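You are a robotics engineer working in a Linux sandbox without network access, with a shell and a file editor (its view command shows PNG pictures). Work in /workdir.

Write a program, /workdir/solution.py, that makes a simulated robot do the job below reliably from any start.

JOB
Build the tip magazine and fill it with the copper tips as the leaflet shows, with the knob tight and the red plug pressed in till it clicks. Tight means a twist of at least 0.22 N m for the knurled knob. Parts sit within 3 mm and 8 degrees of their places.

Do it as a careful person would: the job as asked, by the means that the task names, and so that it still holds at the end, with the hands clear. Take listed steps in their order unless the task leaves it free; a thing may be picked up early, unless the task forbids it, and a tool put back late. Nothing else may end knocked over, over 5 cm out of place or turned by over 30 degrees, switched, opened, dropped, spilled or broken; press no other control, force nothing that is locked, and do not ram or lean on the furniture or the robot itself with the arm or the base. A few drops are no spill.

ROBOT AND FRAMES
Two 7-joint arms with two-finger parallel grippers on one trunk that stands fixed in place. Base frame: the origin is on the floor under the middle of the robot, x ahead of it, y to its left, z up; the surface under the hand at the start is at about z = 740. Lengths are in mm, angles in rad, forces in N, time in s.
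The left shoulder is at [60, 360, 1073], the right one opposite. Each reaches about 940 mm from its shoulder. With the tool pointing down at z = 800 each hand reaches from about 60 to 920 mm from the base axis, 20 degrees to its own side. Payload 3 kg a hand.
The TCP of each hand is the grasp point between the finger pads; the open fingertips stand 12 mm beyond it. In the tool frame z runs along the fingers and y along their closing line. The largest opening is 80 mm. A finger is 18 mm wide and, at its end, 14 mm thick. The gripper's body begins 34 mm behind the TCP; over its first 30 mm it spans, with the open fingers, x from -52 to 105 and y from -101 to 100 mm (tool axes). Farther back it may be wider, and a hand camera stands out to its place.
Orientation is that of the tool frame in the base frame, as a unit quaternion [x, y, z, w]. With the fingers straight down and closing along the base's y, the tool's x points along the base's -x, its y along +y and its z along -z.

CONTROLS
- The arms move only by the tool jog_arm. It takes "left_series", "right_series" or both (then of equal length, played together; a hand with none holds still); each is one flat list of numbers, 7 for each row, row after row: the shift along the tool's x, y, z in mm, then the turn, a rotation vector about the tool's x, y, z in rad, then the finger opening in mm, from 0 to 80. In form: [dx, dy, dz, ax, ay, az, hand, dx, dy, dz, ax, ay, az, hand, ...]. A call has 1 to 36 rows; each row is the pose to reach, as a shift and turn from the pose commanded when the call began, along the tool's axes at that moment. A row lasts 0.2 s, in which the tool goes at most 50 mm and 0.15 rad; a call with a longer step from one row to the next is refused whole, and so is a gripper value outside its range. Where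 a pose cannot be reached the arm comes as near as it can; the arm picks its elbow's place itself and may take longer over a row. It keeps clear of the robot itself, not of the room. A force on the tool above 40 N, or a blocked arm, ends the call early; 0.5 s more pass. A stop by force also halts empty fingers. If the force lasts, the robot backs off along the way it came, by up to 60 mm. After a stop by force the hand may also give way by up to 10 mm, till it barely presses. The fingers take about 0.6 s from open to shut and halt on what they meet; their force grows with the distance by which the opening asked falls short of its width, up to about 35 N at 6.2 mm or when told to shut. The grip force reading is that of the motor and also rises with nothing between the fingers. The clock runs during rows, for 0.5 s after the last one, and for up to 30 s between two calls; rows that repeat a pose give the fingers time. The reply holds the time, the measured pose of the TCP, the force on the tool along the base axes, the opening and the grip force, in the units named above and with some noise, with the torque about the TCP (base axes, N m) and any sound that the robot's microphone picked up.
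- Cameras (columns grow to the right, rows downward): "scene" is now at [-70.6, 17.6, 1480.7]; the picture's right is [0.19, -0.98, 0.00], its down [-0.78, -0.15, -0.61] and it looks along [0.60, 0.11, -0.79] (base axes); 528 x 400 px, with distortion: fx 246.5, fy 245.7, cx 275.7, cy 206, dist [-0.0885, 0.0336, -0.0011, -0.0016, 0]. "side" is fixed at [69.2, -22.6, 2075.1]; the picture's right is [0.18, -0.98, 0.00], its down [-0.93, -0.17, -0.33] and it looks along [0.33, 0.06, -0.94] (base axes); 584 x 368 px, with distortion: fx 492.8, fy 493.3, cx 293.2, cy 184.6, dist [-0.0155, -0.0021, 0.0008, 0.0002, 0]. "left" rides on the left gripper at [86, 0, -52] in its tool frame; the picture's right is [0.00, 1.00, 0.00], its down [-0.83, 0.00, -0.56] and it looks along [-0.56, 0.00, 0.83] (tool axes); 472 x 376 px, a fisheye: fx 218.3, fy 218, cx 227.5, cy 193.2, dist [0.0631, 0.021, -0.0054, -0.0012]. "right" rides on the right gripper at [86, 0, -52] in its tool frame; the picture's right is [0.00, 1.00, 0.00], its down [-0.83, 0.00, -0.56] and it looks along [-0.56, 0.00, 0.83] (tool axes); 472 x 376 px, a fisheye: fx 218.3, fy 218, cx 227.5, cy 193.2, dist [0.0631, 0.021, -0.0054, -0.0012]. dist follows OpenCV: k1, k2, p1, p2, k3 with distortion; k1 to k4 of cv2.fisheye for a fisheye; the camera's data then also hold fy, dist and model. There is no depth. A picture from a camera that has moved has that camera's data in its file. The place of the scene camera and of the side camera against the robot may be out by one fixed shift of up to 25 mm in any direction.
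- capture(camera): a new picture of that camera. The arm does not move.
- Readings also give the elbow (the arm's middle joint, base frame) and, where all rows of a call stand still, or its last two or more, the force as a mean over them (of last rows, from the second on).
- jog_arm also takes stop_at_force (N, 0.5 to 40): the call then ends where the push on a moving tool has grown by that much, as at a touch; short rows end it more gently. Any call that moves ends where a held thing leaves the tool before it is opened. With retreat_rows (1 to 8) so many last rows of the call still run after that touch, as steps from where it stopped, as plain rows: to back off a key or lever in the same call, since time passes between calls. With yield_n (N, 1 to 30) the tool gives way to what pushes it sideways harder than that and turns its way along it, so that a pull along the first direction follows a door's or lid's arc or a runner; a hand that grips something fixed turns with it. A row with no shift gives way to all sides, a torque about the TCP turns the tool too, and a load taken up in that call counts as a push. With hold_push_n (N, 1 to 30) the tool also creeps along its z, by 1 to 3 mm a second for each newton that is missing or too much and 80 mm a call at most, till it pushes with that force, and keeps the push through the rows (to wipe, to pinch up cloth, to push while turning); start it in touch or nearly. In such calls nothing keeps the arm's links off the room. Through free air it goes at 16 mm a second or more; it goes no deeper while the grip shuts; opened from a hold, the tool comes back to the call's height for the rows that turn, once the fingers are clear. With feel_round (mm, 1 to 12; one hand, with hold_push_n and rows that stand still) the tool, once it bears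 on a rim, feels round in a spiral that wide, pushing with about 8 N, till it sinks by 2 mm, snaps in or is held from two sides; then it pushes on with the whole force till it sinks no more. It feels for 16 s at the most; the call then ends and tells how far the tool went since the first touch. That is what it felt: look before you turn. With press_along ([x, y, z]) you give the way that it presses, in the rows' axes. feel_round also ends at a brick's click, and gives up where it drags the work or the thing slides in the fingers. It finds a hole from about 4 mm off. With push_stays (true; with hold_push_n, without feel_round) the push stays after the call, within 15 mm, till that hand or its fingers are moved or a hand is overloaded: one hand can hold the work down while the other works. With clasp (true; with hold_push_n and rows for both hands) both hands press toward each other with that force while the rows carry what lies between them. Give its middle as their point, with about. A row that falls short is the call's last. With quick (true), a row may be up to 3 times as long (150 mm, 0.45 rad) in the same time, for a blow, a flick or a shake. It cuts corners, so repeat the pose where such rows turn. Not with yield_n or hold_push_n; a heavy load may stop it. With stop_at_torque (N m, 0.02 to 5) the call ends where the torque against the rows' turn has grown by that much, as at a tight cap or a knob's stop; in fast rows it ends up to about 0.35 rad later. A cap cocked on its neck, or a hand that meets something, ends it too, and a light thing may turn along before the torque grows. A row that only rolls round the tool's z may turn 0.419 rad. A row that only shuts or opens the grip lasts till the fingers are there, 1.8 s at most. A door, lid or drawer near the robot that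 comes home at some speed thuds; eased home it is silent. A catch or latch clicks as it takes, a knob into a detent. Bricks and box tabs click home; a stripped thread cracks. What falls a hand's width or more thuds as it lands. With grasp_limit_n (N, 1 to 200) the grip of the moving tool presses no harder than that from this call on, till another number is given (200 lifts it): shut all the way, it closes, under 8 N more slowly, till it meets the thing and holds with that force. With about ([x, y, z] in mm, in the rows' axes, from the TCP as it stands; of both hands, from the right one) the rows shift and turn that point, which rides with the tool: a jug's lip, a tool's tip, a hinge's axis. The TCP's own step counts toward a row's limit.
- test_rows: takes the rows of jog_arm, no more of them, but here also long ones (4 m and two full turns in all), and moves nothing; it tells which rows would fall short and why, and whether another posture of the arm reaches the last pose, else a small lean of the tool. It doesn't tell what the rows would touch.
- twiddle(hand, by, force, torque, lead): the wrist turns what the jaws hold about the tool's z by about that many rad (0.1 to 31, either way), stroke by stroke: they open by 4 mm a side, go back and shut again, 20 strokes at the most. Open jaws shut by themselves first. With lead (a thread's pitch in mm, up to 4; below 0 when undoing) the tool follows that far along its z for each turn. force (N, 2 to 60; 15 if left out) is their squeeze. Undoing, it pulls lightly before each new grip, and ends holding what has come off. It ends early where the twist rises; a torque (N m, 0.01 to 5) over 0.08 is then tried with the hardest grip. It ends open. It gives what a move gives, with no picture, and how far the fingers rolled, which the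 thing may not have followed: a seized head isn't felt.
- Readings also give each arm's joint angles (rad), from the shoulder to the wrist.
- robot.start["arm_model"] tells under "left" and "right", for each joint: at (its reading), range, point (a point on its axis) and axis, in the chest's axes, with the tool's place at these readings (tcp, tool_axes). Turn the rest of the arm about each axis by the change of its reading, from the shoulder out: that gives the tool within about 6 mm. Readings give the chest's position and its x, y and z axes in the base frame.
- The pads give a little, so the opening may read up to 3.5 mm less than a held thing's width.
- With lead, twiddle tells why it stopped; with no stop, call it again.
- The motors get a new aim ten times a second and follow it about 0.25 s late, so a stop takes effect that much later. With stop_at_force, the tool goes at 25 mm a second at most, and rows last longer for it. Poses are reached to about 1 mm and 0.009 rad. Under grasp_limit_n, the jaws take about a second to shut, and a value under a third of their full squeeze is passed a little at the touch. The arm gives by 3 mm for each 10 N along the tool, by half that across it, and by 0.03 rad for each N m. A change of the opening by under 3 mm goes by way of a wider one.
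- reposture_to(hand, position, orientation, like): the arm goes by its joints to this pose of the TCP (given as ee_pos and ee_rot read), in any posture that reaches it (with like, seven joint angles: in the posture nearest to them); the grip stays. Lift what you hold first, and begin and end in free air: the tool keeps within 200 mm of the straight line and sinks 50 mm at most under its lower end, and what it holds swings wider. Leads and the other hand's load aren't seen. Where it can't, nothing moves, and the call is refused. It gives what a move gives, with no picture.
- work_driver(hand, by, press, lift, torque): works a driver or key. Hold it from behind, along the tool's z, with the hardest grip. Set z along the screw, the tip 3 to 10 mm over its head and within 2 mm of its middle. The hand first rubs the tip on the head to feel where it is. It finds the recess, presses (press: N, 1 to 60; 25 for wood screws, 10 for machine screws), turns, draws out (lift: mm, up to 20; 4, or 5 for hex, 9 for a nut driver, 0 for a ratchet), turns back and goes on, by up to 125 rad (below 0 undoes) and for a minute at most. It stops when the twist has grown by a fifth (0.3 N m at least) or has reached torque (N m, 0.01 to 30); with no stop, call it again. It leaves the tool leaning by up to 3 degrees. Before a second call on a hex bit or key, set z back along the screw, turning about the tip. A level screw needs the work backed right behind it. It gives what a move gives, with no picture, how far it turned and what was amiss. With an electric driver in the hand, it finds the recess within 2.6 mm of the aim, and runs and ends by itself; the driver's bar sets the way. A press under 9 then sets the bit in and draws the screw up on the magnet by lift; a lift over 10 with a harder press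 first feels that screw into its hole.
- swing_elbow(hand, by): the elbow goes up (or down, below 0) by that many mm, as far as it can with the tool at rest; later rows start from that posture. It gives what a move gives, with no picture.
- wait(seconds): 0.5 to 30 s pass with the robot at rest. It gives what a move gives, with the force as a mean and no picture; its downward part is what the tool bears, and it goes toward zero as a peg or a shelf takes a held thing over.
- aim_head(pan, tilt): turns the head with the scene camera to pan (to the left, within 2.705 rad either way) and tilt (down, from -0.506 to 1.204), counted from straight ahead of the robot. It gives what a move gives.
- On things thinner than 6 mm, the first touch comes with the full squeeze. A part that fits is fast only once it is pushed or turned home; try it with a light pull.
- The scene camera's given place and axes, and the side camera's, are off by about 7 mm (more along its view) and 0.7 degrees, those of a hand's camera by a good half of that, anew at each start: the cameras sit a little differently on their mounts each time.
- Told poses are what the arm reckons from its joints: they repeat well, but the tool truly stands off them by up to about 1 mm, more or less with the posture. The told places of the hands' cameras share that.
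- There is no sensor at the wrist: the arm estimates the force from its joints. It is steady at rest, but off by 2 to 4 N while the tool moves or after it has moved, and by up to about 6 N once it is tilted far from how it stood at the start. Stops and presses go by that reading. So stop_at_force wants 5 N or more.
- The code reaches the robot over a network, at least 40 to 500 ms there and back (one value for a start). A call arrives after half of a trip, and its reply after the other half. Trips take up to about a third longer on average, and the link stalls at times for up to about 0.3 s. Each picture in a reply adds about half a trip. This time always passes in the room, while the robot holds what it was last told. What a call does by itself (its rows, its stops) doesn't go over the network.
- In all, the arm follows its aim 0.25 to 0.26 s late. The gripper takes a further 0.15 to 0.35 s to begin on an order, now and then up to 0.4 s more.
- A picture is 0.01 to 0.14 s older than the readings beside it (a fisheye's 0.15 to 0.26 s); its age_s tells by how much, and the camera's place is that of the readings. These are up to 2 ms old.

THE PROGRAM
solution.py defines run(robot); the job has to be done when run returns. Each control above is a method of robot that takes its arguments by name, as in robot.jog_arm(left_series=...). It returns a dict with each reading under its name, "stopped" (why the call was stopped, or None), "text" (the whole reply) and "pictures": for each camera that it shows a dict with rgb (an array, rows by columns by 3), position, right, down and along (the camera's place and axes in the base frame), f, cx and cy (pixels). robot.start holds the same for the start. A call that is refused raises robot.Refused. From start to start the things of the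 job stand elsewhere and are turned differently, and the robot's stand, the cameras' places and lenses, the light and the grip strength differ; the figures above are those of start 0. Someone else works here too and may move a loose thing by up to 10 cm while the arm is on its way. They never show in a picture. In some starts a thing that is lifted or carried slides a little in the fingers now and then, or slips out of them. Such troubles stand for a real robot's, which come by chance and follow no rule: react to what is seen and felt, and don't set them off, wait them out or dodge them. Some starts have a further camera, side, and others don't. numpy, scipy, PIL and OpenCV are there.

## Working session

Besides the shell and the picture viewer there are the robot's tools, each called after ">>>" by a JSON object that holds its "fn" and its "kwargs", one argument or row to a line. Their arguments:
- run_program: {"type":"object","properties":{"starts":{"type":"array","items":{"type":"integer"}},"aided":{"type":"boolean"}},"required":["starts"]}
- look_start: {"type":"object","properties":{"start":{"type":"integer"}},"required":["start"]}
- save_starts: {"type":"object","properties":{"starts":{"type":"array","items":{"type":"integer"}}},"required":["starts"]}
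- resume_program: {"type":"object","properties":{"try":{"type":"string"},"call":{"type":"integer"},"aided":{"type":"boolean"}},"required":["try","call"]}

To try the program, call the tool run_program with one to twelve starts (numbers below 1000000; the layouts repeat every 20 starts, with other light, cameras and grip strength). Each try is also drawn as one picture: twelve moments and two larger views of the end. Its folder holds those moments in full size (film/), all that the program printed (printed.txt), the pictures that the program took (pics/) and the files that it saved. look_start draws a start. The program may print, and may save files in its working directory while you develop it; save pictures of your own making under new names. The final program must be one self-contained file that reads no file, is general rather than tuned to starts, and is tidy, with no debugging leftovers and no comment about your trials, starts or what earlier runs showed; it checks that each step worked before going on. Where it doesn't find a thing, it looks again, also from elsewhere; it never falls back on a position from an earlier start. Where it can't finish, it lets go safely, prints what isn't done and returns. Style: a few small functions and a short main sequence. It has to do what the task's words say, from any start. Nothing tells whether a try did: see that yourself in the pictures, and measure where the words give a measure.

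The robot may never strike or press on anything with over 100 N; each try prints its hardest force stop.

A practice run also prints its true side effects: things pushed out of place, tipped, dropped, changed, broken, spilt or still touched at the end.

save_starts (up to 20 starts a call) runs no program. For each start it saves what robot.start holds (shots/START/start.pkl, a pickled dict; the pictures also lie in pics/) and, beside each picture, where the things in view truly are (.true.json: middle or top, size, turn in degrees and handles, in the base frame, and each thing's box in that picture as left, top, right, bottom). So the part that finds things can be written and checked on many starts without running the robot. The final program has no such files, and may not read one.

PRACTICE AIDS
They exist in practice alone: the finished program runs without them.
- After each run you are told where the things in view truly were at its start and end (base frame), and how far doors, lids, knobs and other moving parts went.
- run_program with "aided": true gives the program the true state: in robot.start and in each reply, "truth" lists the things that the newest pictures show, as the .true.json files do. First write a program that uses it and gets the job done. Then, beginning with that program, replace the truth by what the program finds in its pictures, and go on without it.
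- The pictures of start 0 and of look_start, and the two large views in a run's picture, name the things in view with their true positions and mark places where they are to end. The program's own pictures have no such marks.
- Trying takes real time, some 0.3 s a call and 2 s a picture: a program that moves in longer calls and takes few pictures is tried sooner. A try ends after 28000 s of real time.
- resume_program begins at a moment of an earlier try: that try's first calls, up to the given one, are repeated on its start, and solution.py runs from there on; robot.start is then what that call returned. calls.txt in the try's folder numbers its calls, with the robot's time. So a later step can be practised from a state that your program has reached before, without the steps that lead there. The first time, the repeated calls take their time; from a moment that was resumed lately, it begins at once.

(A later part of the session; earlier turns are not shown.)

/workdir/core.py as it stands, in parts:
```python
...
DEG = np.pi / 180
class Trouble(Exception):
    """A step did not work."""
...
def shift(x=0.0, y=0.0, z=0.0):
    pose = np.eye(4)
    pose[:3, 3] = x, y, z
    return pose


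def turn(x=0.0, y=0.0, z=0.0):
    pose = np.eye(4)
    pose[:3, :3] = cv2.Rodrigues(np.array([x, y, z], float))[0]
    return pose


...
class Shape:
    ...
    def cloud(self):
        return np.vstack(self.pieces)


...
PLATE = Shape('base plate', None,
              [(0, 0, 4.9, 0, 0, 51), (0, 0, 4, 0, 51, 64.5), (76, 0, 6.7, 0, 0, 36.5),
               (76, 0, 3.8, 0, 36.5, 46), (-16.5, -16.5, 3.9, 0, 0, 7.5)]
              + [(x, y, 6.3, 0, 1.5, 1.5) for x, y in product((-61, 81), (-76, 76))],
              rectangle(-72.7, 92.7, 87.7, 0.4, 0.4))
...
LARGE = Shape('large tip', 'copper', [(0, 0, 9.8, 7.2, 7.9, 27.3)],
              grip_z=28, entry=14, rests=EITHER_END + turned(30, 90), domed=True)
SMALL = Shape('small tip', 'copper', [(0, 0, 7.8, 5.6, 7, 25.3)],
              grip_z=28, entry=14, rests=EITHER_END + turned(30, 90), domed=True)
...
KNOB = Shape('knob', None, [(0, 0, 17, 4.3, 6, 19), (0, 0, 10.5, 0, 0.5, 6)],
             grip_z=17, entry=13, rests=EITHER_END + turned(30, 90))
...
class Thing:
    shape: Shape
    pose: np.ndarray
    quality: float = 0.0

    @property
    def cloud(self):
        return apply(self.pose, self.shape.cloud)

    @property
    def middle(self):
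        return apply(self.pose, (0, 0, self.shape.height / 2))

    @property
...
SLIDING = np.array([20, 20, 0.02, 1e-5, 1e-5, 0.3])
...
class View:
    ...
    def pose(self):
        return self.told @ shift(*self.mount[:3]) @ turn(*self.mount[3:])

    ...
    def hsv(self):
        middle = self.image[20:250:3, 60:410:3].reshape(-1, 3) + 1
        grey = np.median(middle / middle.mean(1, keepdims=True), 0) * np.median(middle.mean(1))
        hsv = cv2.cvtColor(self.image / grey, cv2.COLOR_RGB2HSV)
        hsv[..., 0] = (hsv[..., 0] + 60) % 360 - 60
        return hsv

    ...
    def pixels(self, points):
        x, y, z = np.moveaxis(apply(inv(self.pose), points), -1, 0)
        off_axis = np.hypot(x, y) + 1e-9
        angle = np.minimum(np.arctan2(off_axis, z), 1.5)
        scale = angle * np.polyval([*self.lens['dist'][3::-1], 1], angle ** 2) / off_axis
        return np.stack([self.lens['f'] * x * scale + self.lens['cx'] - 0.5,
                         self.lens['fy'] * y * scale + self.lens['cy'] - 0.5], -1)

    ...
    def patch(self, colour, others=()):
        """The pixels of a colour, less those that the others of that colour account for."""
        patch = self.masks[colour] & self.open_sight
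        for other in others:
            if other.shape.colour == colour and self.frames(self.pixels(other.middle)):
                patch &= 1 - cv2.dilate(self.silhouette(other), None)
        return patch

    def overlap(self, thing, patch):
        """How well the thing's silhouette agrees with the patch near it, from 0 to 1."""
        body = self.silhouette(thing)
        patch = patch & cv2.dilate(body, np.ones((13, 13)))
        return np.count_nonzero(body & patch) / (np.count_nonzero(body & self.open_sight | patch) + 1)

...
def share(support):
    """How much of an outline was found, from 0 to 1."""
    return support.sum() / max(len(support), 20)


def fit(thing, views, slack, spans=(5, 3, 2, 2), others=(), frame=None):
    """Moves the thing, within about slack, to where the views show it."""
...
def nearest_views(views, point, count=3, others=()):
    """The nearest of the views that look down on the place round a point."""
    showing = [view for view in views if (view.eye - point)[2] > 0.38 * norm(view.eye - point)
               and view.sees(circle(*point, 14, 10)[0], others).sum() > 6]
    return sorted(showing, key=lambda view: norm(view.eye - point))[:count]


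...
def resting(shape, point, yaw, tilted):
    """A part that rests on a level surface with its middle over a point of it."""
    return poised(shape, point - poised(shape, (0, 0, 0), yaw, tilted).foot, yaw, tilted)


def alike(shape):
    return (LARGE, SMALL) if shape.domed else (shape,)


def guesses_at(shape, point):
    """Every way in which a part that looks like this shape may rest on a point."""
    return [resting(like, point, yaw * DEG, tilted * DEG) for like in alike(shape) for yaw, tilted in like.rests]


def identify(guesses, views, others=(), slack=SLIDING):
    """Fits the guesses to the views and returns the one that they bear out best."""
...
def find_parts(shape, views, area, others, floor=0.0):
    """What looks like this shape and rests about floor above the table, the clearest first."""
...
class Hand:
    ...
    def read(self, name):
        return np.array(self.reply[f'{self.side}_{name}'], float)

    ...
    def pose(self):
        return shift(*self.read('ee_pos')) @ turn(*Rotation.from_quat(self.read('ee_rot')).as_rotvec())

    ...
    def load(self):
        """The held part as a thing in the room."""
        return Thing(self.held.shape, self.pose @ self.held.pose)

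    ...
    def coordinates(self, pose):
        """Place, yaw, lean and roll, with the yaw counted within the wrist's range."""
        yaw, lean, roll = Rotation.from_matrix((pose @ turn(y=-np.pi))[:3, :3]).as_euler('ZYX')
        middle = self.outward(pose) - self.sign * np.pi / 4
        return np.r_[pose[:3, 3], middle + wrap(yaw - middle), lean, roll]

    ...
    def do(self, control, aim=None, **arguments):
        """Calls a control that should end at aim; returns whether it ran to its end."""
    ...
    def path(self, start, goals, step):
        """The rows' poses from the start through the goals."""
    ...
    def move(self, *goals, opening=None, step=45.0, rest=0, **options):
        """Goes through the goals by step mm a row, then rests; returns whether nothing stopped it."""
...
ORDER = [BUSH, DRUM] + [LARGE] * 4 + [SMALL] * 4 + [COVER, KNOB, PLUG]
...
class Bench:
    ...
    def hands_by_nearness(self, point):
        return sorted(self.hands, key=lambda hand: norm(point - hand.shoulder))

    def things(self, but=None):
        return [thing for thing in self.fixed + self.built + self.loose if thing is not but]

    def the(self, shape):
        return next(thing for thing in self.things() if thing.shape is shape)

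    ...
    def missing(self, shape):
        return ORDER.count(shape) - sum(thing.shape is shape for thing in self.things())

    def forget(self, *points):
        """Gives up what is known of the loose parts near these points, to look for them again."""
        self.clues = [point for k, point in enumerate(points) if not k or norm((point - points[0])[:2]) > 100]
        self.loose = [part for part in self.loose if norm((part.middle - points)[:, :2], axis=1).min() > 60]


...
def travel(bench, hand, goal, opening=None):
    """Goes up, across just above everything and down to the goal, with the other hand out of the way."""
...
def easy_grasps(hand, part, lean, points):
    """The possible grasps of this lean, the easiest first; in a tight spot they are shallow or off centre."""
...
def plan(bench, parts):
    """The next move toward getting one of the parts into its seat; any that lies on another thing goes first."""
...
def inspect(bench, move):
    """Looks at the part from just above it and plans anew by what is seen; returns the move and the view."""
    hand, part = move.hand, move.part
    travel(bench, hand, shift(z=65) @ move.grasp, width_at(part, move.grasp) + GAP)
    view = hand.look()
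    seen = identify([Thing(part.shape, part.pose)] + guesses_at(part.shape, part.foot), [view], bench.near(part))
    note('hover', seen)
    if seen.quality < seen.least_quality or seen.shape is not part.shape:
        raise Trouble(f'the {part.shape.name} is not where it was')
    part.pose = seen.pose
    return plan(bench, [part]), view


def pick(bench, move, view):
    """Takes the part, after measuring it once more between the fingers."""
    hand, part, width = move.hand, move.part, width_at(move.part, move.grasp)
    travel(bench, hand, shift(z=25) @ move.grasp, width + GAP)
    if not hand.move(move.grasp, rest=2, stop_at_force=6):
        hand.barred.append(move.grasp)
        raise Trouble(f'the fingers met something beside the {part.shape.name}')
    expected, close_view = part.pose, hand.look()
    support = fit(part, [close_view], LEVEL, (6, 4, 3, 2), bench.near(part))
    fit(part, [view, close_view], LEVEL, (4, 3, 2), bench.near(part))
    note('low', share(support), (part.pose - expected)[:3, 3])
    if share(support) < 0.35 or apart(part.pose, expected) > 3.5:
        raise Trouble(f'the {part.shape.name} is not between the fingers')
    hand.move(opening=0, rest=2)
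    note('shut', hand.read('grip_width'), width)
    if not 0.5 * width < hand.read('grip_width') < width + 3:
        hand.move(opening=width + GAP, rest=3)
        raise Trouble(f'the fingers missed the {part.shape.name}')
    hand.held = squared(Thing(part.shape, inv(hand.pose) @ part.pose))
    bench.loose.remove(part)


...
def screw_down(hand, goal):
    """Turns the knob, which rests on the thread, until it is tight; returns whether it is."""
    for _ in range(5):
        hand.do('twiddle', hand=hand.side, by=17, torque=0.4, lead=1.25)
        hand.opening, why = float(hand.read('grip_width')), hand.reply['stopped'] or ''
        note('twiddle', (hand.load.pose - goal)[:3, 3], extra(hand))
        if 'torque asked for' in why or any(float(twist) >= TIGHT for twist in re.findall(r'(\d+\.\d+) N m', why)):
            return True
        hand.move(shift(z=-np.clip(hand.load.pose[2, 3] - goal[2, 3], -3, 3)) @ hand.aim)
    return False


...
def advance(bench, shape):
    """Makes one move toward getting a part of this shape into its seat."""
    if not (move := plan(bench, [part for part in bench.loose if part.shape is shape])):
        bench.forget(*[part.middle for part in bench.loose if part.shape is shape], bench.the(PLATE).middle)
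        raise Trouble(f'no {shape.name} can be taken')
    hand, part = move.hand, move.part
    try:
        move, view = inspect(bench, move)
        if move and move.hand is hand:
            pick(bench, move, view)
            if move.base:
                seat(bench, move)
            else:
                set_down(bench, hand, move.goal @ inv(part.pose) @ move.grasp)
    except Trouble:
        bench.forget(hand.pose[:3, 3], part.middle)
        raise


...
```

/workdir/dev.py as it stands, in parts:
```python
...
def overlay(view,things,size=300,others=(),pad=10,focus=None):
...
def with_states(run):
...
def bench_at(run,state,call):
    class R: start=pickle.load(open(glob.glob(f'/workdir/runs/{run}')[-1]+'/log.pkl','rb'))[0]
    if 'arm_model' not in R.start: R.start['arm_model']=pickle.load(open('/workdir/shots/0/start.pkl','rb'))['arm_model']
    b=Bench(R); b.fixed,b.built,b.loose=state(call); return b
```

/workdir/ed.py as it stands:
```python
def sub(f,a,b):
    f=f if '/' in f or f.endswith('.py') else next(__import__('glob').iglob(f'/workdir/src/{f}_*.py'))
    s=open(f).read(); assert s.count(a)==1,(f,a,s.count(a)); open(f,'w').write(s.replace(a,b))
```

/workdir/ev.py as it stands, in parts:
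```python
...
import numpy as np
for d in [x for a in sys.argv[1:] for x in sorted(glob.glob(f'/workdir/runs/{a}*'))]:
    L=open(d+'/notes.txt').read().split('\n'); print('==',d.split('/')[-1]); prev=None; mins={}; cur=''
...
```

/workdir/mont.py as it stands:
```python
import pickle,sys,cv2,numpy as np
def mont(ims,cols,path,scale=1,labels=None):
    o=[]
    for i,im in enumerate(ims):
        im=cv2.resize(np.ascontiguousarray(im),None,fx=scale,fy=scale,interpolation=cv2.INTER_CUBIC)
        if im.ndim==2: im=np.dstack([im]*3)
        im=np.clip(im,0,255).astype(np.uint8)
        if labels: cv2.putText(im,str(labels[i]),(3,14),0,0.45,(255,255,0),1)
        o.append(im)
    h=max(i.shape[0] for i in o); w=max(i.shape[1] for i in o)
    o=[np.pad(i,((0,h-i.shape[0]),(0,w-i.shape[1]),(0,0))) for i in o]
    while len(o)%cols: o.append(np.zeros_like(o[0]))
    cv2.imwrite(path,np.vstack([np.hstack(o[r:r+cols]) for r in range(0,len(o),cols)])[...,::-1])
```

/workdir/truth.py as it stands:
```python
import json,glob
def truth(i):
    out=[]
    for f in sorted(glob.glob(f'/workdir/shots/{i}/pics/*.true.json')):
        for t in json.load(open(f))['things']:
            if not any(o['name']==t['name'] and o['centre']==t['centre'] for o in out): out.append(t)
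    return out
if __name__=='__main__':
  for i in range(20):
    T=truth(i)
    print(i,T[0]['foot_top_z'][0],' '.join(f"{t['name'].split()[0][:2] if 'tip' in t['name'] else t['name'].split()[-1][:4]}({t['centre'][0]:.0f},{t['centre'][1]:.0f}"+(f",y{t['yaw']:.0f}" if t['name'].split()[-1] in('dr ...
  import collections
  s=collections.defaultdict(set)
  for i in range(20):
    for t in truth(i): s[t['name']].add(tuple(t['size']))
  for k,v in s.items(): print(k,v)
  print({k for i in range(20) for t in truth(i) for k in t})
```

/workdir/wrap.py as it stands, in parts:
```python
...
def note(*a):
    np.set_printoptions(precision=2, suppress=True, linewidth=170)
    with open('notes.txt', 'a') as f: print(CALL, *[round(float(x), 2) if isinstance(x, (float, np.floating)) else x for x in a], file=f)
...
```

```bash
cd /workdir; python3 ev.py 015 | grep -v -E "^[0-9]{3} stock|no large tip" | cut -c1-150; cat > t5.py <<'E'
from dev import *
V,log,state,notes=with_states('015_start118')
b=bench_at('015_start118',state,31); print(b.fixed, b.loose)
vs=[v for c,v in V.items() if c<=70]
x, y = b.the(PLATE).pose[:2, 3]
t=resting(LARGE,(572,-394,740),0,0)
near=nearest_views(vs,t.middle,8); print([(v.call,round(norm(v.eye-t.middle))) for v in near])
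print(find_parts(LARGE,vs[:14],(x - 350, x + 370, y - 620, y + 620),b.fixed[::2]))
print(identify(guesses_at(LARGE,(572,-394,740)),near[:3]))
ims=[overlay(v,[t],200,pad=12) for v in near]
for v in near:
    u,w=v.pixels(t.middle).astype(int); ims.append(cv2.resize(v.patch('copper')[max(w-20,0):w+20,max(u-20,0):u+20]*255,(200,200),interpolation=0)); print(v.hsv[w,u],v.hsv[w+2,u+2],v.hsv[w-2,u-2])
mont(ims,len(near),'v/a.png')
E
python3 t5.py
```

```text
== 015_start101
32 found drum q0.63 [339.8 288.7 756. ] t0
32 found cover q0.56 [600.  413.2 748. ] t0
32 found bronze bush q0.63 [648.8  39.  758. ] t0
32 found large tip q0.66 [395.2  69.1 753.7] t0
32 found small tip q0.63 [ 636.  -175.   752.6] t0
32 found large tip q0.61 [688.6 -58.7 753.6] t0
32 found large tip q0.58 [537.2  57.9 749.7] t90 b86
32 found small tip q0.56 [456.5 182.9 752.6] t0
32 found small tip q0.56 [406.3 121.1 752.7] t0
32 found large tip q0.53 [627.2 -26.1 753.6] t0
32 found small tip q0.48 [ 431.9 -169.4  752.6] t0
32 found red plug q0.80 [708.4  76.1 750.3] t0
32 found knob q0.83 [454.6  29.9 749.5] t0
103 plan shift left large tip q0.58 [537.2  57.9 749.7] t90 b86 
115 plan flip left large tip q0.00 [319.5  18.9 749.7] t90 b67 
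123 held 0.84 [-0.48  0.58  0.21] [-0.14  6.07  0.63]
226 twiddle [-0.52 -1.72  7.32] ['fingers rolled: 14.172', 'strokes: 7', 
243 real 958 cpu 30
min {'hover': (0.51, 'large'), 'low': (0.49, 'large'), 'held': (0.6, 'knob'), 'base': (0.68, 'small'), 'set': (0.69, 'cover')}
== 015_start104
211 real 805 cpu 32
min {'hover': (0.5, 'small'), 'low': (0.57, 'small'), 'held': (0.57, 'red'), 'base': (0.62, 'red'), 'set': (0.66, 'drum')}
== 015_start108
213 real 840 cpu 28
min {'hover': (0.62, 'bronze'), 'low': (0.58, 'knob'), 'held': (0.56, 'cover'), 'base': (0.64, 'red'), 'set': (0.72, 'drum')}
== 015_start110
100 plan shift right large tip q0.69 [576.8 -46.2 749.7] t90 b5 
111 plan flip left large tip q0.00 [318.5 -80.6 749.7] t90 b58 
223 STOP o hard, or the strokes slip, at about 0.38 N m
242 real 917 cpu 32
min {'hover': (0.39, 'large'), 'low': (0.59, 'knob'), 'held': (0.62, 'red'), 'base': (0.63, 'large'), 'set': (0.58, 'small')}
== 015_start111
54 STOP row 11 (left hand): the held thing left the tool
60 found drum q0.66 [645.  460.  755.5] t0
101 TROUBLE the large tip is not where it was
108 found large tip q0.69 [ 525.9 -268.   753.3] t0
175 plan shift right small tip q0.53 [772.6 -93.7 752.7] t0 
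202 plan shift left cover q0.44 [937.9 428.  748. ] t0 
260 real 915 cpu 51
min {'hover': (0.0, 'large'), 'low': (0.56, 'knob'), 'held': (0.63, 'red'), 'base': (0.7, 'small'), 'set': (0.73, 'drum')}
== 015_start116
99 plan flip right large tip q0.59 [ 577.9 -188.7  749.7] t90 b-32 
226 real 811 cpu 28
min {'hover': (0.58, 'large'), 'low': (0.63, 'small'), 'held': (0.63, 'cover'), 'base': (0.69, 'cover'), 'set': (0.72, 'red')}
== 015_start117
32 found drum q0.58 [548.4 415.1 756. ] t0
32 found cover q0.58 [717.  358.6 748. ] t0
32 found bronze bush q0.59 [513.4 -39.5 758. ] t0
32 found large tip q0.66 [429.4  14.7 753.6] t0
32 found large tip q0.64 [457.6  72.5 753.6] t0
32 found small tip q0.61 [ 693.9 -104.   752.7] t0
32 found small tip q0.54 [ 718.4 -322.3  752.7] t0
32 found large tip q0.52 [765.6  70.6 753.6] t0
32 found small tip q0.52 [687.8 186.3 752.7] t0
32 found small tip q0.45 [537.8 105.  752.6] t0
32 found large tip q0.44 [ 686.5 -142.   753.6] t0
32 found red plug q0.71 [ 527.9 -122.6  750.3] t0
32 found knob q0.74 [ 757.  -198.7  749.5] t0
172 TROUBLE the cover is not where it was
178 found cover q0.71 [666.7 407.9 748.5] t0
226 real 860 cpu 36
min {'hover': (0.04, 'cover'), 'low': (0.49, 'red'), 'held': (0.59, 'knob'), 'base': (0.66, 'small'), 'set': (0.7, 'drum')}
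== 015_start118
31 stock  ['large tip']
37 stock  ['large tip']
41 stock  ['large tip']
49 stock  ['large tip']
53 stock  ['large tip']
57 stock  ['large tip']
61 stock  ['large tip']
69 stock  ['large tip']
77 stock  ['large tip']
81 stock  ['large tip']
85 stock  ['large tip']
89 stock  ['large tip']
93 stock  ['large tip']
279 plan shift right large tip q0.60 [523.2 -88.7 749.7] t90 b100 
322 plan flip left large tip q0.00 [347.1 -98.  749.7] t90 b60 
829 real 2382 cpu 376
min {'hover': (0.49, 'large'), 'low': (0.65, 'drum'), 'held': (0.59, 'drum'), 'base': (0.66, 'large'), 'set': (0.67, 'drum')}
== 015_start119
105 TROUBLE the large tip is not between the fingers
111 found large tip q0.56 [718.8  64.1 753.6] t0
120 STOP row 14 (left hand): the held thing left the tool
126 found large tip q0.62 [669.6  75.  768.1] t10 b-35
241 real 988 cpu 73
min {'hover': (0.41, 'large'), 'low': (0.18, 'large'), 'held': (0.66, 'cover'), 'base': (0.67, 'knob'), 'set': (0.71, 'red')}Traceback (most recent call last):
  File "/workdir/t5.py", line 3, in <module>
    b=bench_at('015_start118',state,31); print(b.fixed, b.loose)
                                         ~~~~~^^^^^^^^^^^^^^^^^^
  File "/workdir/dev.py", line 7, in <lambda>
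    Thing.__repr__ = lambda t: f'{t.shape.name} q{t.quality:.2f} {t.middle.round(1)} t{tilt(t.pose)/DEG:.0f}' + (f' b{bearing(t.pose[:,2])/DEG:.0f}' if tilt(t.pose) > .03 else '')
                                                                  ^^^^^^^^
  File "/workdir/core.py", line 242, in middle
    return apply(self.pose, (0, 0, self.shape.height / 2))
                                   ^^^^^^^^^^^^^^^^^
  File "/workdir/core.py", line 126, in height
    return max(tube[5] for tube in self.tubes)
ValueError: max() iterable argument is empty
```

View /workdir/v/a.png

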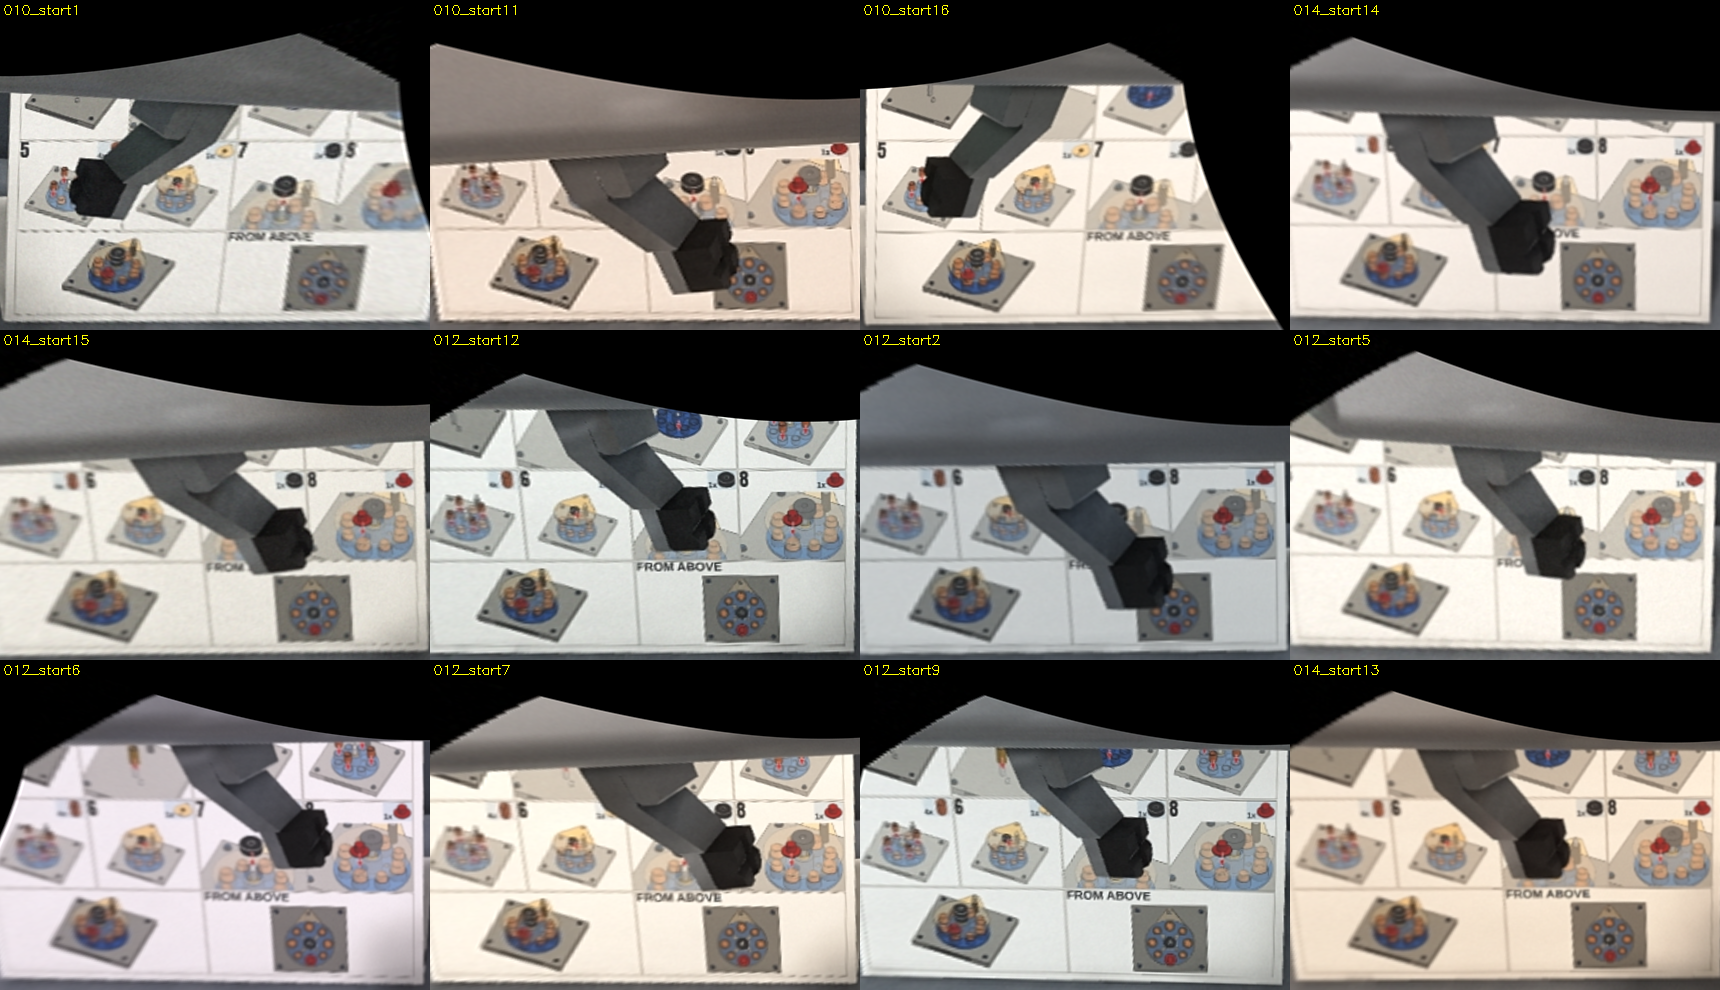

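```bash
cd /workdir && rm -f v/a.png && sed -i 's/print(b.fixed, b.loose)/print([(t.shape.name,t.pose[:3,3],round(bearing(t.pose[:,0])\/DEG)) for t in b.fixed], b.loose)/' t5.py && python3 t5.py && ls -l v/a.png
```

```text
[('base plate', array([578.7 ,  21.64, 754.  ]), 0), ('leaflet', array([772.,  72., 740.]), -2), ('rack', array([ 543.05, -212.8 ,  739.54]), 0)] []
[(65, 281), (33, 282), (21, 299), (69, 343), (37, 343), (59, 367), (55, 388), (4, 410)]
[large tip q0.63 [471.9 -62.5 753.6] t0, large tip q0.60 [523.2 -88.7 749.7] t90 b100, large tip q0.48 [ 688.5 -273.5  753.6] t0, small tip q0.47 [ 683.4 -105.6  752.6] t0, small tip q0.45 [ 471.  -310.2  752.7] t0, small tip q0.44 [ 571.7 -390.5  752.6] t0, small tip q0.43 [ 443.2 -181.2  752.6] t0, small tip q0.38 [ 634.2 -209.9  752.6] t0, small tip q0.06 [919.9 230.7 747.7] t90 b28]
large tip q0.64 [ 572.4 -391.   753.6] t0
[21.72  0.63  1.56] [21.31  0.73  1.01] [21.93  0.61  1.66]
[21.78  0.66  1.45] [21.11  0.75  0.93] [22.14  0.61  1.65]
[23.96  0.61  2.21] [24.92  0.57  2.17] [21.8   0.6   1.77]
[20.78  0.82  0.61] [19.78  0.65  1.45] [20.19  0.76  0.53]
[20.48  0.81  0.61] [19.62  0.65  1.41] [20.07  0.77  0.53]
[23.15  0.6   1.94] [28.37  0.49  2.16] [20.13  0.73  0.79]
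[25.92  0.52  1.9 ] [26.64  0.5   2.  ] [22.69  0.55  1.25]
[21.73  0.61  1.73] [22.66  0.61  1.43] [20.69  0.59  1.39]
-rw-r--r-- 1 agent agent 250779 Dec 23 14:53 v/a.png
```

View /workdir/v/a.png

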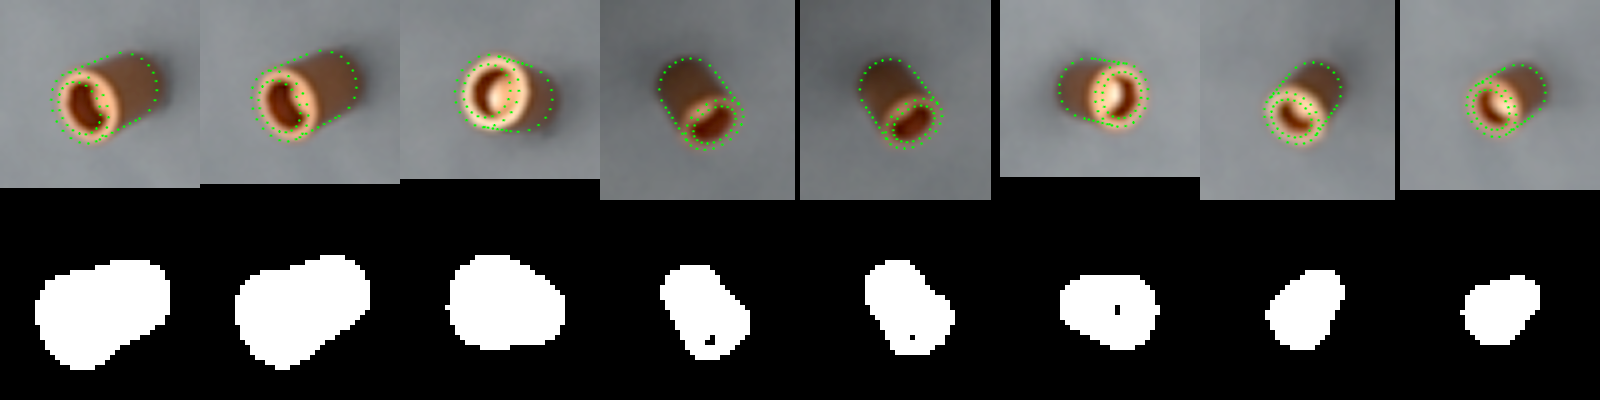

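```bash
cd /workdir && cat > t6.py <<'E'
from dev import *
import re
core.note=lambda *a:None
runs=[os.path.basename(d) for a in sys.argv[1:] for d in sorted(glob.glob(f'runs/{a}*'))]
def score(shape,p,views,each):
    t=resting(shape,(*p[:2],740),0,0); fit(t,views,SLIDING,(7,5,3)); s=fit(t,views,SLIDING,(3,2,2))
    if not each:
        o=np.mean([v.overlap(t,v.patch('copper')) for v in views]); return (s*o-.21).sum(),share(s),o
    S=[];O=[]
    for v in views:
        u=Thing(shape,t.pose); S.append(fit(u,[v],SLIDING,(4,3,2,2))); O.append(v.overlap(u,v.patch('copper')))
    s=np.concatenate(S); o=np.mean(O); return (s*o-.21).sum(),share(s),o
for run in runs:
    V,log,state,N=with_states(run); vs=list(V.values())[:14]; b=bench_at(run,state,99 if run.endswith('118') else 33)
    tips=[t for t in b.loose if t.shape.domed and t.upright]
    if run.endswith('118'):
        for t in tips:
            if t.middle[1]<-380: t.shape=LARGE
    R={}
    for t in tips:
        other=SMALL if t.shape is LARGE else LARGE
        for name,n,each in(('j3',3,0),('e3',3,1),('n1',1,0)):
            near=nearest_views(vs,t.middle+(0,0,5),n); a,c=score(t.shape,t.middle,near,each),score(other,t.middle,near,each)
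            R.setdefault(name,[]).append((round(a[1]*a[2]/(c[1]*c[2]),2),t.shape.name[0]))
            if a[0]<c[0]: print('   wrong',name,t.shape.name,t.middle,np.array(a),np.array(c),[round(norm(v.eye-t.middle)) for v in near])
    print(run,len(tips),{k:'%.2f%s'%min(v) for k,v in R.items()})
E
python3 t6.py 015 014 013
```

```text
015_start101 7 {'j3': '1.57l', 'e3': '1.68l', 'n1': '1.26l'}
015_start104 8 {'j3': '1.51l', 'e3': '1.26l', 'n1': '1.16s'}
015_start108 8 {'j3': '1.54l', 'e3': '1.45l', 'n1': '1.38s'}
015_start110 7 {'j3': '1.87l', 'e3': '1.89l', 'n1': '1.55s'}
015_start111 8 {'j3': '1.35l', 'e3': '1.38l', 'n1': '1.70l'}
015_start116 7 {'j3': '1.40l', 'e3': '1.35l', 'n1': '1.62l'}
015_start117 8 {'j3': '1.42l', 'e3': '1.54l', 'n1': '1.67s'}
   wrong j3 large tip [ 571.67 -390.53  753.65] [40.45  0.54  0.77] [43.82  0.62  0.71] [298, 409, 511]
015_start118 6 {'j3': '0.96l', 'e3': '1.31l', 'n1': '1.61s'}
015_start119 8 {'j3': '1.54l', 'e3': '1.29l', 'n1': '1.81l'}
   wrong n1 large tip [ 361.93 -109.92  753.65] [6.79 0.59 0.54] [9.36 0.62 0.57] [346]
014_start12 8 {'j3': '1.61l', 'e3': '1.48l', 'n1': '0.89l'}
014_start13 8 {'j3': '1.34l', 'e3': '1.32l', 'n1': '1.04l'}
   wrong n1 large tip [500.78 -10.51 753.65] [7.83 0.51 0.7 ] [11.23  0.57  0.68] [184]
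014_start14 8 {'j3': '1.67l', 'e3': '1.71l', 'n1': '0.93l'}
014_start15 8 {'j3': '1.51l', 'e3': '1.20l', 'n1': '1.07l'}
014_start3 8 {'j3': '1.24l', 'e3': '1.33l', 'n1': '1.09s'}
   wrong n1 large tip [ 362.18 -111.05  753.65] [6.94 0.59 0.54] [9.57 0.63 0.57] [346]
013_start12 8 {'j3': '1.48l', 'e3': '1.33l', 'n1': '0.89l'}
013_start2 8 {'j3': '1.50l', 'e3': '1.42l', 'n1': '1.28s'}
013_start3 8 {'j3': '1.29l', 'e3': '1.29l', 'n1': '1.08s'}
013_start5 8 {'j3': '1.15l', 'e3': '1.36l', 'n1': '1.25l'}
013_start6 8 {'j3': '1.28l', 'e3': '1.17l', 'n1': '1.19s'}
```

```bash
cd /workdir && python3 - <<'E'
import glob,collections,numpy as np
D=collections.defaultdict(list)
for f in glob.glob('runs/01[2-5]*/notes.txt'):
    for l in open(f):
        w=l.split()
        if len(w)>3 and w[1]=='shut': D[float(w[3])].append(float(w[2])-float(w[3]))
for k,v in sorted(D.items()): print(k,len(v),np.round([min(v),np.median(v),max(v)],1),end=' | ')
E
echo; grep -h -E "twiddle" runs/015_start101/notes.txt runs/015_start110/notes.txt runs/015_start104/notes.txt | cut -c1-420
```

```text
15.53 1 [-15.5 -15.5 -15.5] | 15.56 8 [-15.6  -1.2  -1. ] | 15.6 83 [-1.2 -0.9 -0.6] | 15.8 22 [-15.8  -1.1  -0.6] | 17.7 28 [-1.1 -0.9 -0.2] | 19.54 1 [-0.9 -0.9 -0.9] | 19.56 3 [-1.4 -1.1 -1. ] | 19.57 12 [-1.4 -1.1 -0.8] | 19.6 98 [-1.4 -0.9 -0.4] | 24.6 1 [-6.2 -6.2 -6.2] | 25.3 1 [-0.3 -0.3 -0.3] | 27.3 1 [-0.8 -0.8 -0.8] | 27.6 22 [-1.4 -0.8  0. ] | 29.57 1 [-0.7 -0.7 -0.7] | 30.0 30 [-30.   -0.8  -0.2] | 34.0 22 [-1.8 -1.1 -0.5] | 36.33 1 [-1.7 -1.7 -1.7] | 
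222 twiddle [ 0.37 -0.95  6.22] ['t: 580.6', 'fingers rolled: 17.0', 'strokes: 7']
224 twiddle [ 0.46 -2.21  3.87] ['t: 648.7', 'fingers rolled: 17.0', 'strokes: 7']
226 twiddle [-0.52 -1.72  7.32] ['t: 729.5', 'fingers rolled: 14.172', 'strokes: 7', 'stopped: the twist at the wrist rose to the torque asked for']
219 twiddle [0.45 0.39 2.94] ['t: 519.3', 'fingers rolled: 17.0', 'strokes: 7']
221 twiddle [ 1.05  0.3  -1.86] ['t: 586.3', 'fingers rolled: 16.581', 'strokes: 6']
223 twiddle [ 0.97  0.32 -0.57] ['t: 625.9', 'fingers rolled: 4.992', 'strokes: 4', 'stopped: it turns too hard, or the strokes slip, at about 0.38 N m']
190 twiddle [-1.13  0.6   3.81] ['t: 452.8', 'fingers rolled: 17.0', 'strokes: 7']
192 twiddle [-1.02  0.37 -1.29] ['t: 521.2', 'fingers rolled: 17.0', 'strokes: 6']
194 twiddle [-1.62  2.9  -1.06] ['t: 581.9', 'fingers rolled: 5.864', 'strokes: 7', 'stopped: the twist at the wrist rose to the torque asked for']
```

```bash
cd /workdir && python3 - <<'E'
from ed import sub
sub('a',"return max(tube[5] for tube in self.tubes)","return max((tube[5] for tube in self.tubes), default=0)")
sub('a','''    quality: float = 0.0

''','''    quality: float = 0.0       # how well the pictures bear it out, from 0 to 1
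    inspected: bool = False    # whether it was seen from so near that its size is certain

''')
sub('e','''        return ORDER.count(shape) - sum(thing.shape is shape for thing in self.things())
''','''        """How many of the parts that look like this shape are not accounted for."""
        return sum(map(ORDER.count, alike(shape))) - sum(thing.shape in alike(shape) for thing in self.things())

    def candidates(self, shape):
        """The loose parts of this shape, or else those that may yet turn out to be."""
        return ([part for part in self.loose if part.shape is shape]
                or [part for part in self.loose if part.shape in alike(shape) and not part.inspected])
''')
sub('g','''    if seen.quality < seen.least_quality or seen.shape is not part.shape:
        raise Trouble(f'the {part.shape.name} is not where it was')
    part.pose = seen.pose
''','''    if seen.quality < seen.least_quality:
        raise Trouble(f'the {part.shape.name} is not where it was')
    part.shape, part.pose, part.inspected = seen.shape, seen.pose, True
''')
sub('g','''    if not 0.5 * width < hand.read('grip_width') < width + 3:
''','''    if not (width - 3.7 if part.upright else width / 2) < hand.read('grip_width') < width + 2:
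''')
sub('g','''    if not (move := plan(bench, [part for part in bench.loose if part.shape is shape])):
        bench.forget(*[part.middle for part in bench.loose if part.shape is shape], bench.the(PLATE).middle)
''','''    if not (move := plan(bench, bench.candidates(shape))):
        doubted = bench.candidates(shape) or [part for part in bench.loose if part.shape in alike(shape)]
        bench.forget(*[part.middle for part in doubted], bench.the(PLATE).middle)
''')
sub('g','''        if move and move.hand is hand:
''','''        if move and move.hand is hand and part.shape is shape:
''')
sub('g','''    for _ in range(5):
        hand.do('twiddle', hand=hand.side, by=17, torque=0.4, lead=1.25)
''','''    for _ in range(8):
        hand.do('twiddle', hand=hand.side, by=12, torque=0.4, lead=1.25)
''')
sub('g','''        hand.move(shift(z=-np.clip(hand.load.pose[2, 3] - goal[2, 3], -3, 3)) @ hand.aim)
''','''        hand.move(shift(*(goal - hand.load.pose)[:3, 3]) @ hand.aim, step=5, rest=1)
''')
E
cat > extra_tight.py <<'E'
# practice only: mislabels a tip after the survey, and measures the knob's tightness at the end
_survey2, _withdraw = survey, withdraw
def survey(bench):
    _survey2(bench)
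    n = int(os.getcwd().split('start')[-1].split('_')[0])
    big = [t for t in bench.loose if t.shape is LARGE and t.upright]; small = [t for t in bench.loose if t.shape is SMALL and t.upright]
    if n != 118: big[0].shape = SMALL
    if n == 104: small[0].shape = LARGE
def withdraw(bench):
    if len(bench.built) == 13:
        knob = bench.the(KNOB); hand = bench.hands_by_nearness(knob.middle)[0]
        grasp = easy_grasps(hand, knob, 0, bench.cloud(but=knob))[0]
        travel(bench, hand, shift(z=25) @ grasp, 42); hand.move(shift(z=2) @ grasp, rest=2, stop_at_force=6)
        def yaw(): return [t['yaw'] for t in hand.robot.capture(camera=hand.side)['truth'] if 'knob' in t['name']]
        y0 = yaw(); t0 = hand.read('ft_torque')[2]; hand.move(opening=0, rest=4); out = []
        for k in range(14):
            hand.move(hand.aim @ turn(z=0.012), rest=2)
            out.append((round(float(hand.read('ft_torque')[2] - t0), 2), round(float(hand.coordinates(hand.pose)[3] / DEG), 1), *yaw()))
            if abs(out[-1][0]) > 0.5: break
        note('TIGHT', y0, out)
        hand.move(opening=42, rest=3); hand.move(shift(z=60) @ hand.aim)
    _withdraw(bench)
E
python3 -c "import dev" && python3 -c "
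open('solution.py','w').write(open('core.py').read()+open('wrap.py').read().replace('#EXTRA',open('extra_tight.py').read()))"; python3 -m py_compile solution.py && echo ok
```

```text
ok
```

>>> {"fn": "run_program", "kwargs": {
  "starts": [118,104,101],
  "aided": true
}}

```text
start 118: the program ran to its end; ended at 532 s after 261 calls; force stops 0; side effects: none; picture: runs/016_start118/film.png
truly, at the start (base frame, mm): bronze bush middle [559.0, 219.0, 758.0], turned -162.0 degrees; magazine drum middle [445.0, 237.0, 756.0], turned 1.0 degrees; large copper tip middle [524.0, -90.0, 750.0], turned -170.0 degrees; small copper tip middle [684.0, -107.0, 752.0], turned 87.0 degrees; large copper tip middle [572.0, -394.0, 753.0], turned 39.0 degrees; small copper tip middle [635.0, -212.0, 752.0], turned 25.0 degrees; large copper tip middle [471.0, -65.0, 753.0], turned -74.0 degrees; small copper tip middle [444.0, -184.0, 752.0], turned -128.0 degrees; large copper tip middle [689.0, -275.0, 753.0], turned -39.0 degrees; small copper tip middle [473.0, -313.0, 752.0], turned 127.0 degrees; amber magazine cover middle [688.0, 274.0, 748.0], turned 1.0 degrees; knurled knob middle [376.0, 55.0, 749.0], turned 95.0 degrees; dust plug middle [554.0, 148.0, 750.0], turned 8.0 degrees; leaflet middle [868.0, 68.0, 873.0], turned -92.0 degrees
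truly, at the end (base frame, mm): bronze bush middle [578.0, 21.0, 772.0], turned 172.0 degrees; magazine drum middle [578.0, 21.0, 770.0], turned 2.0 degrees; large copper tip middle [322.0, -138.0, 750.0], turned -152.0 degrees; small copper tip middle [684.0, -107.0, 752.0], turned 87.0 degrees; large copper tip middle [572.0, -394.0, 753.0], turned 39.0 degrees; small copper tip middle [635.0, -212.0, 752.0], turned 25.0 degrees; large copper tip middle [579.0, -21.0, 772.0], turned -46.0 degrees; small copper tip middle [444.0, -184.0, 752.0], turned -128.0 degrees; large copper tip middle [535.0, 20.0, 772.0], turned -47.0 degrees; small copper tip middle [473.0, -313.0, 752.0], turned 127.0 degrees; amber magazine cover middle [688.0, 274.0, 748.0], turned 1.0 degrees; knurled knob middle [376.0, 55.0, 749.0], turned 95.0 degrees; dust plug middle [554.0, 148.0, 750.0], turned 8.0 degrees
Trying again, since a part slipped out of the fingers.
Trying again, since the large tip is not where it was.
Trying again, since the hand was stopped on its way.
Trying again, since the hand was stopped on its way.
Trying again, since the hand was stopped on its way.
Trying again, since the hand was stopped on its way.
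Trying again, since the hand was stopped on its way.
Trying again, since the hand was stopped on its way.
Trying again, since the hand was stopped on its way.
Trying again, since the hand was stopped on its way.
Trying again, since the hand was stopped on its way.
Trying again, since the hand was stopped on its way.
Stopped, since the large tip could not be put in. Not fitted: large tip, large tip, small tip, small tip, small tip, small tip, cover, knob, red plug

start 104: the program ran to its end; ended at 658 s after 247 calls; force stops 0; side effects: none; picture: runs/016_start104/film.png
truly, at the start (base frame, mm): bronze bush middle [540.0, -18.0, 758.0], turned 160.0 degrees; magazine drum middle [547.0, 201.0, 756.0], turned -38.0 degrees; large copper tip middle [734.0, -148.0, 753.0], turned 41.0 degrees; small copper tip middle [804.0, -97.0, 752.0], turned 95.0 degrees; large copper tip middle [667.0, -359.0, 753.0], turned 29.0 degrees; small copper tip middle [697.0, -207.0, 752.0], turned 136.0 degrees; large copper tip middle [682.0, -91.0, 753.0], turned 47.0 degrees; small copper tip middle [425.0, -190.0, 752.0], turned 33.0 degrees; large copper tip middle [734.0, -266.0, 753.0], turned -106.0 degrees; small copper tip middle [740.0, -311.0, 752.0], turned -100.0 degrees; amber magazine cover middle [732.0, 246.0, 748.0], turned 33.0 degrees; knurled knob middle [475.0, -180.0, 749.0], turned 169.0 degrees; dust plug middle [522.0, -89.0, 750.0], turned -153.0 degrees; leaflet middle [956.0, -17.0, 873.0], turned -93.0 degrees
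truly, at the end (base frame, mm): bronze bush middle [678.0, 20.0, 772.0], turned 153.0 degrees; magazine drum middle [677.0, 20.0, 770.0], turned 1.0 degrees; large copper tip middle [677.0, 64.0, 772.0], turned 62.0 degrees; small copper tip middle [708.0, -10.0, 771.0], turned 71.0 degrees; large copper tip middle [635.0, 20.0, 772.0], turned 38.0 degrees; small copper tip middle [647.0, -10.0, 771.0], turned -98.0 degrees; large copper tip middle [720.0, 21.0, 772.0], turned 18.0 degrees; small copper tip middle [647.0, 50.0, 771.0], turned 28.0 degrees; large copper tip middle [678.0, -22.0, 772.0], turned -87.0 degrees; small copper tip middle [707.0, 50.0, 771.0], turned -45.0 degrees; amber magazine cover middle [690.0, 20.0, 798.0], turned -90.0 degrees; knurled knob middle [678.0, 20.0, 815.0], turned 147.0 degrees; dust plug middle [635.0, 20.0, 799.0], turned 167.0 degrees
The magazine is built and filled, the knob is tight and the plug has clicked in.

start 101: the program ran to its end; ended at 784 s after 288 calls; force stops 0; side effects: none; picture: runs/016_start101/film.png
truly, at the start (base frame, mm): bronze bush middle [648.0, 39.0, 758.0], turned 125.0 degrees; magazine drum middle [339.0, 289.0, 756.0], turned 150.0 degrees; large copper tip middle [395.0, 70.0, 753.0], turned -40.0 degrees; small copper tip middle [432.0, -169.0, 752.0], turned -104.0 degrees; large copper tip middle [537.0, 58.0, 750.0], turned 176.0 degrees; small copper tip middle [406.0, 122.0, 752.0], turned -118.0 degrees; large copper tip middle [688.0, -59.0, 753.0], turned -1.0 degrees; small copper tip middle [457.0, 183.0, 752.0], turned -141.0 degrees; large copper tip middle [627.0, -26.0, 753.0], turned -93.0 degrees; small copper tip middle [636.0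, -175.0, 752.0], turned 17.0 degrees; amber magazine cover middle [592.0, 423.0, 748.0], turned 37.0 degrees; knurled knob middle [454.0, 30.0, 749.0], turned -14.0 degrees; dust plug middle [708.0, 76.0, 750.0], turned -20.0 degrees; leaflet middle [878.0, 212.0, 873.0], turned -80.0 degrees
truly, at the end (base frame, mm): bronze bush middle [578.0, 170.0, 772.0], turned 124.0 degrees; magazine drum middle [579.0, 170.0, 770.0], turned 89.0 degrees; large copper tip middle [536.0, 171.0, 772.0], turned -5.0 degrees; small copper tip middle [547.0, 141.0, 771.0], turned -52.0 degrees; large copper tip middle [580.0, 212.0, 772.0], turned -28.0 degrees; small copper tip middle [610.0, 200.0, 771.0], turned -88.0 degrees; large copper tip middle [622.0, 169.0, 772.0], turned -23.0 degrees; small copper tip middle [549.0, 201.0, 771.0], turned -57.0 degrees; large copper tip middle [578.0, 127.0, 772.0], turned -76.0 degrees; small copper tip middle [608.0, 139.0, 771.0], turned 7.0 degrees; amber magazine cover middle [590.0, 170.0, 798.0], turned -90.0 degrees; knurled knob middle [578.0, 170.0, 815.0], turned -32.0 degrees; dust plug middle [535.0, 170.0, 799.0], turned 9.0 degrees
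The magazine is built and filled, the knob is tight and the plug has clicked in.
```

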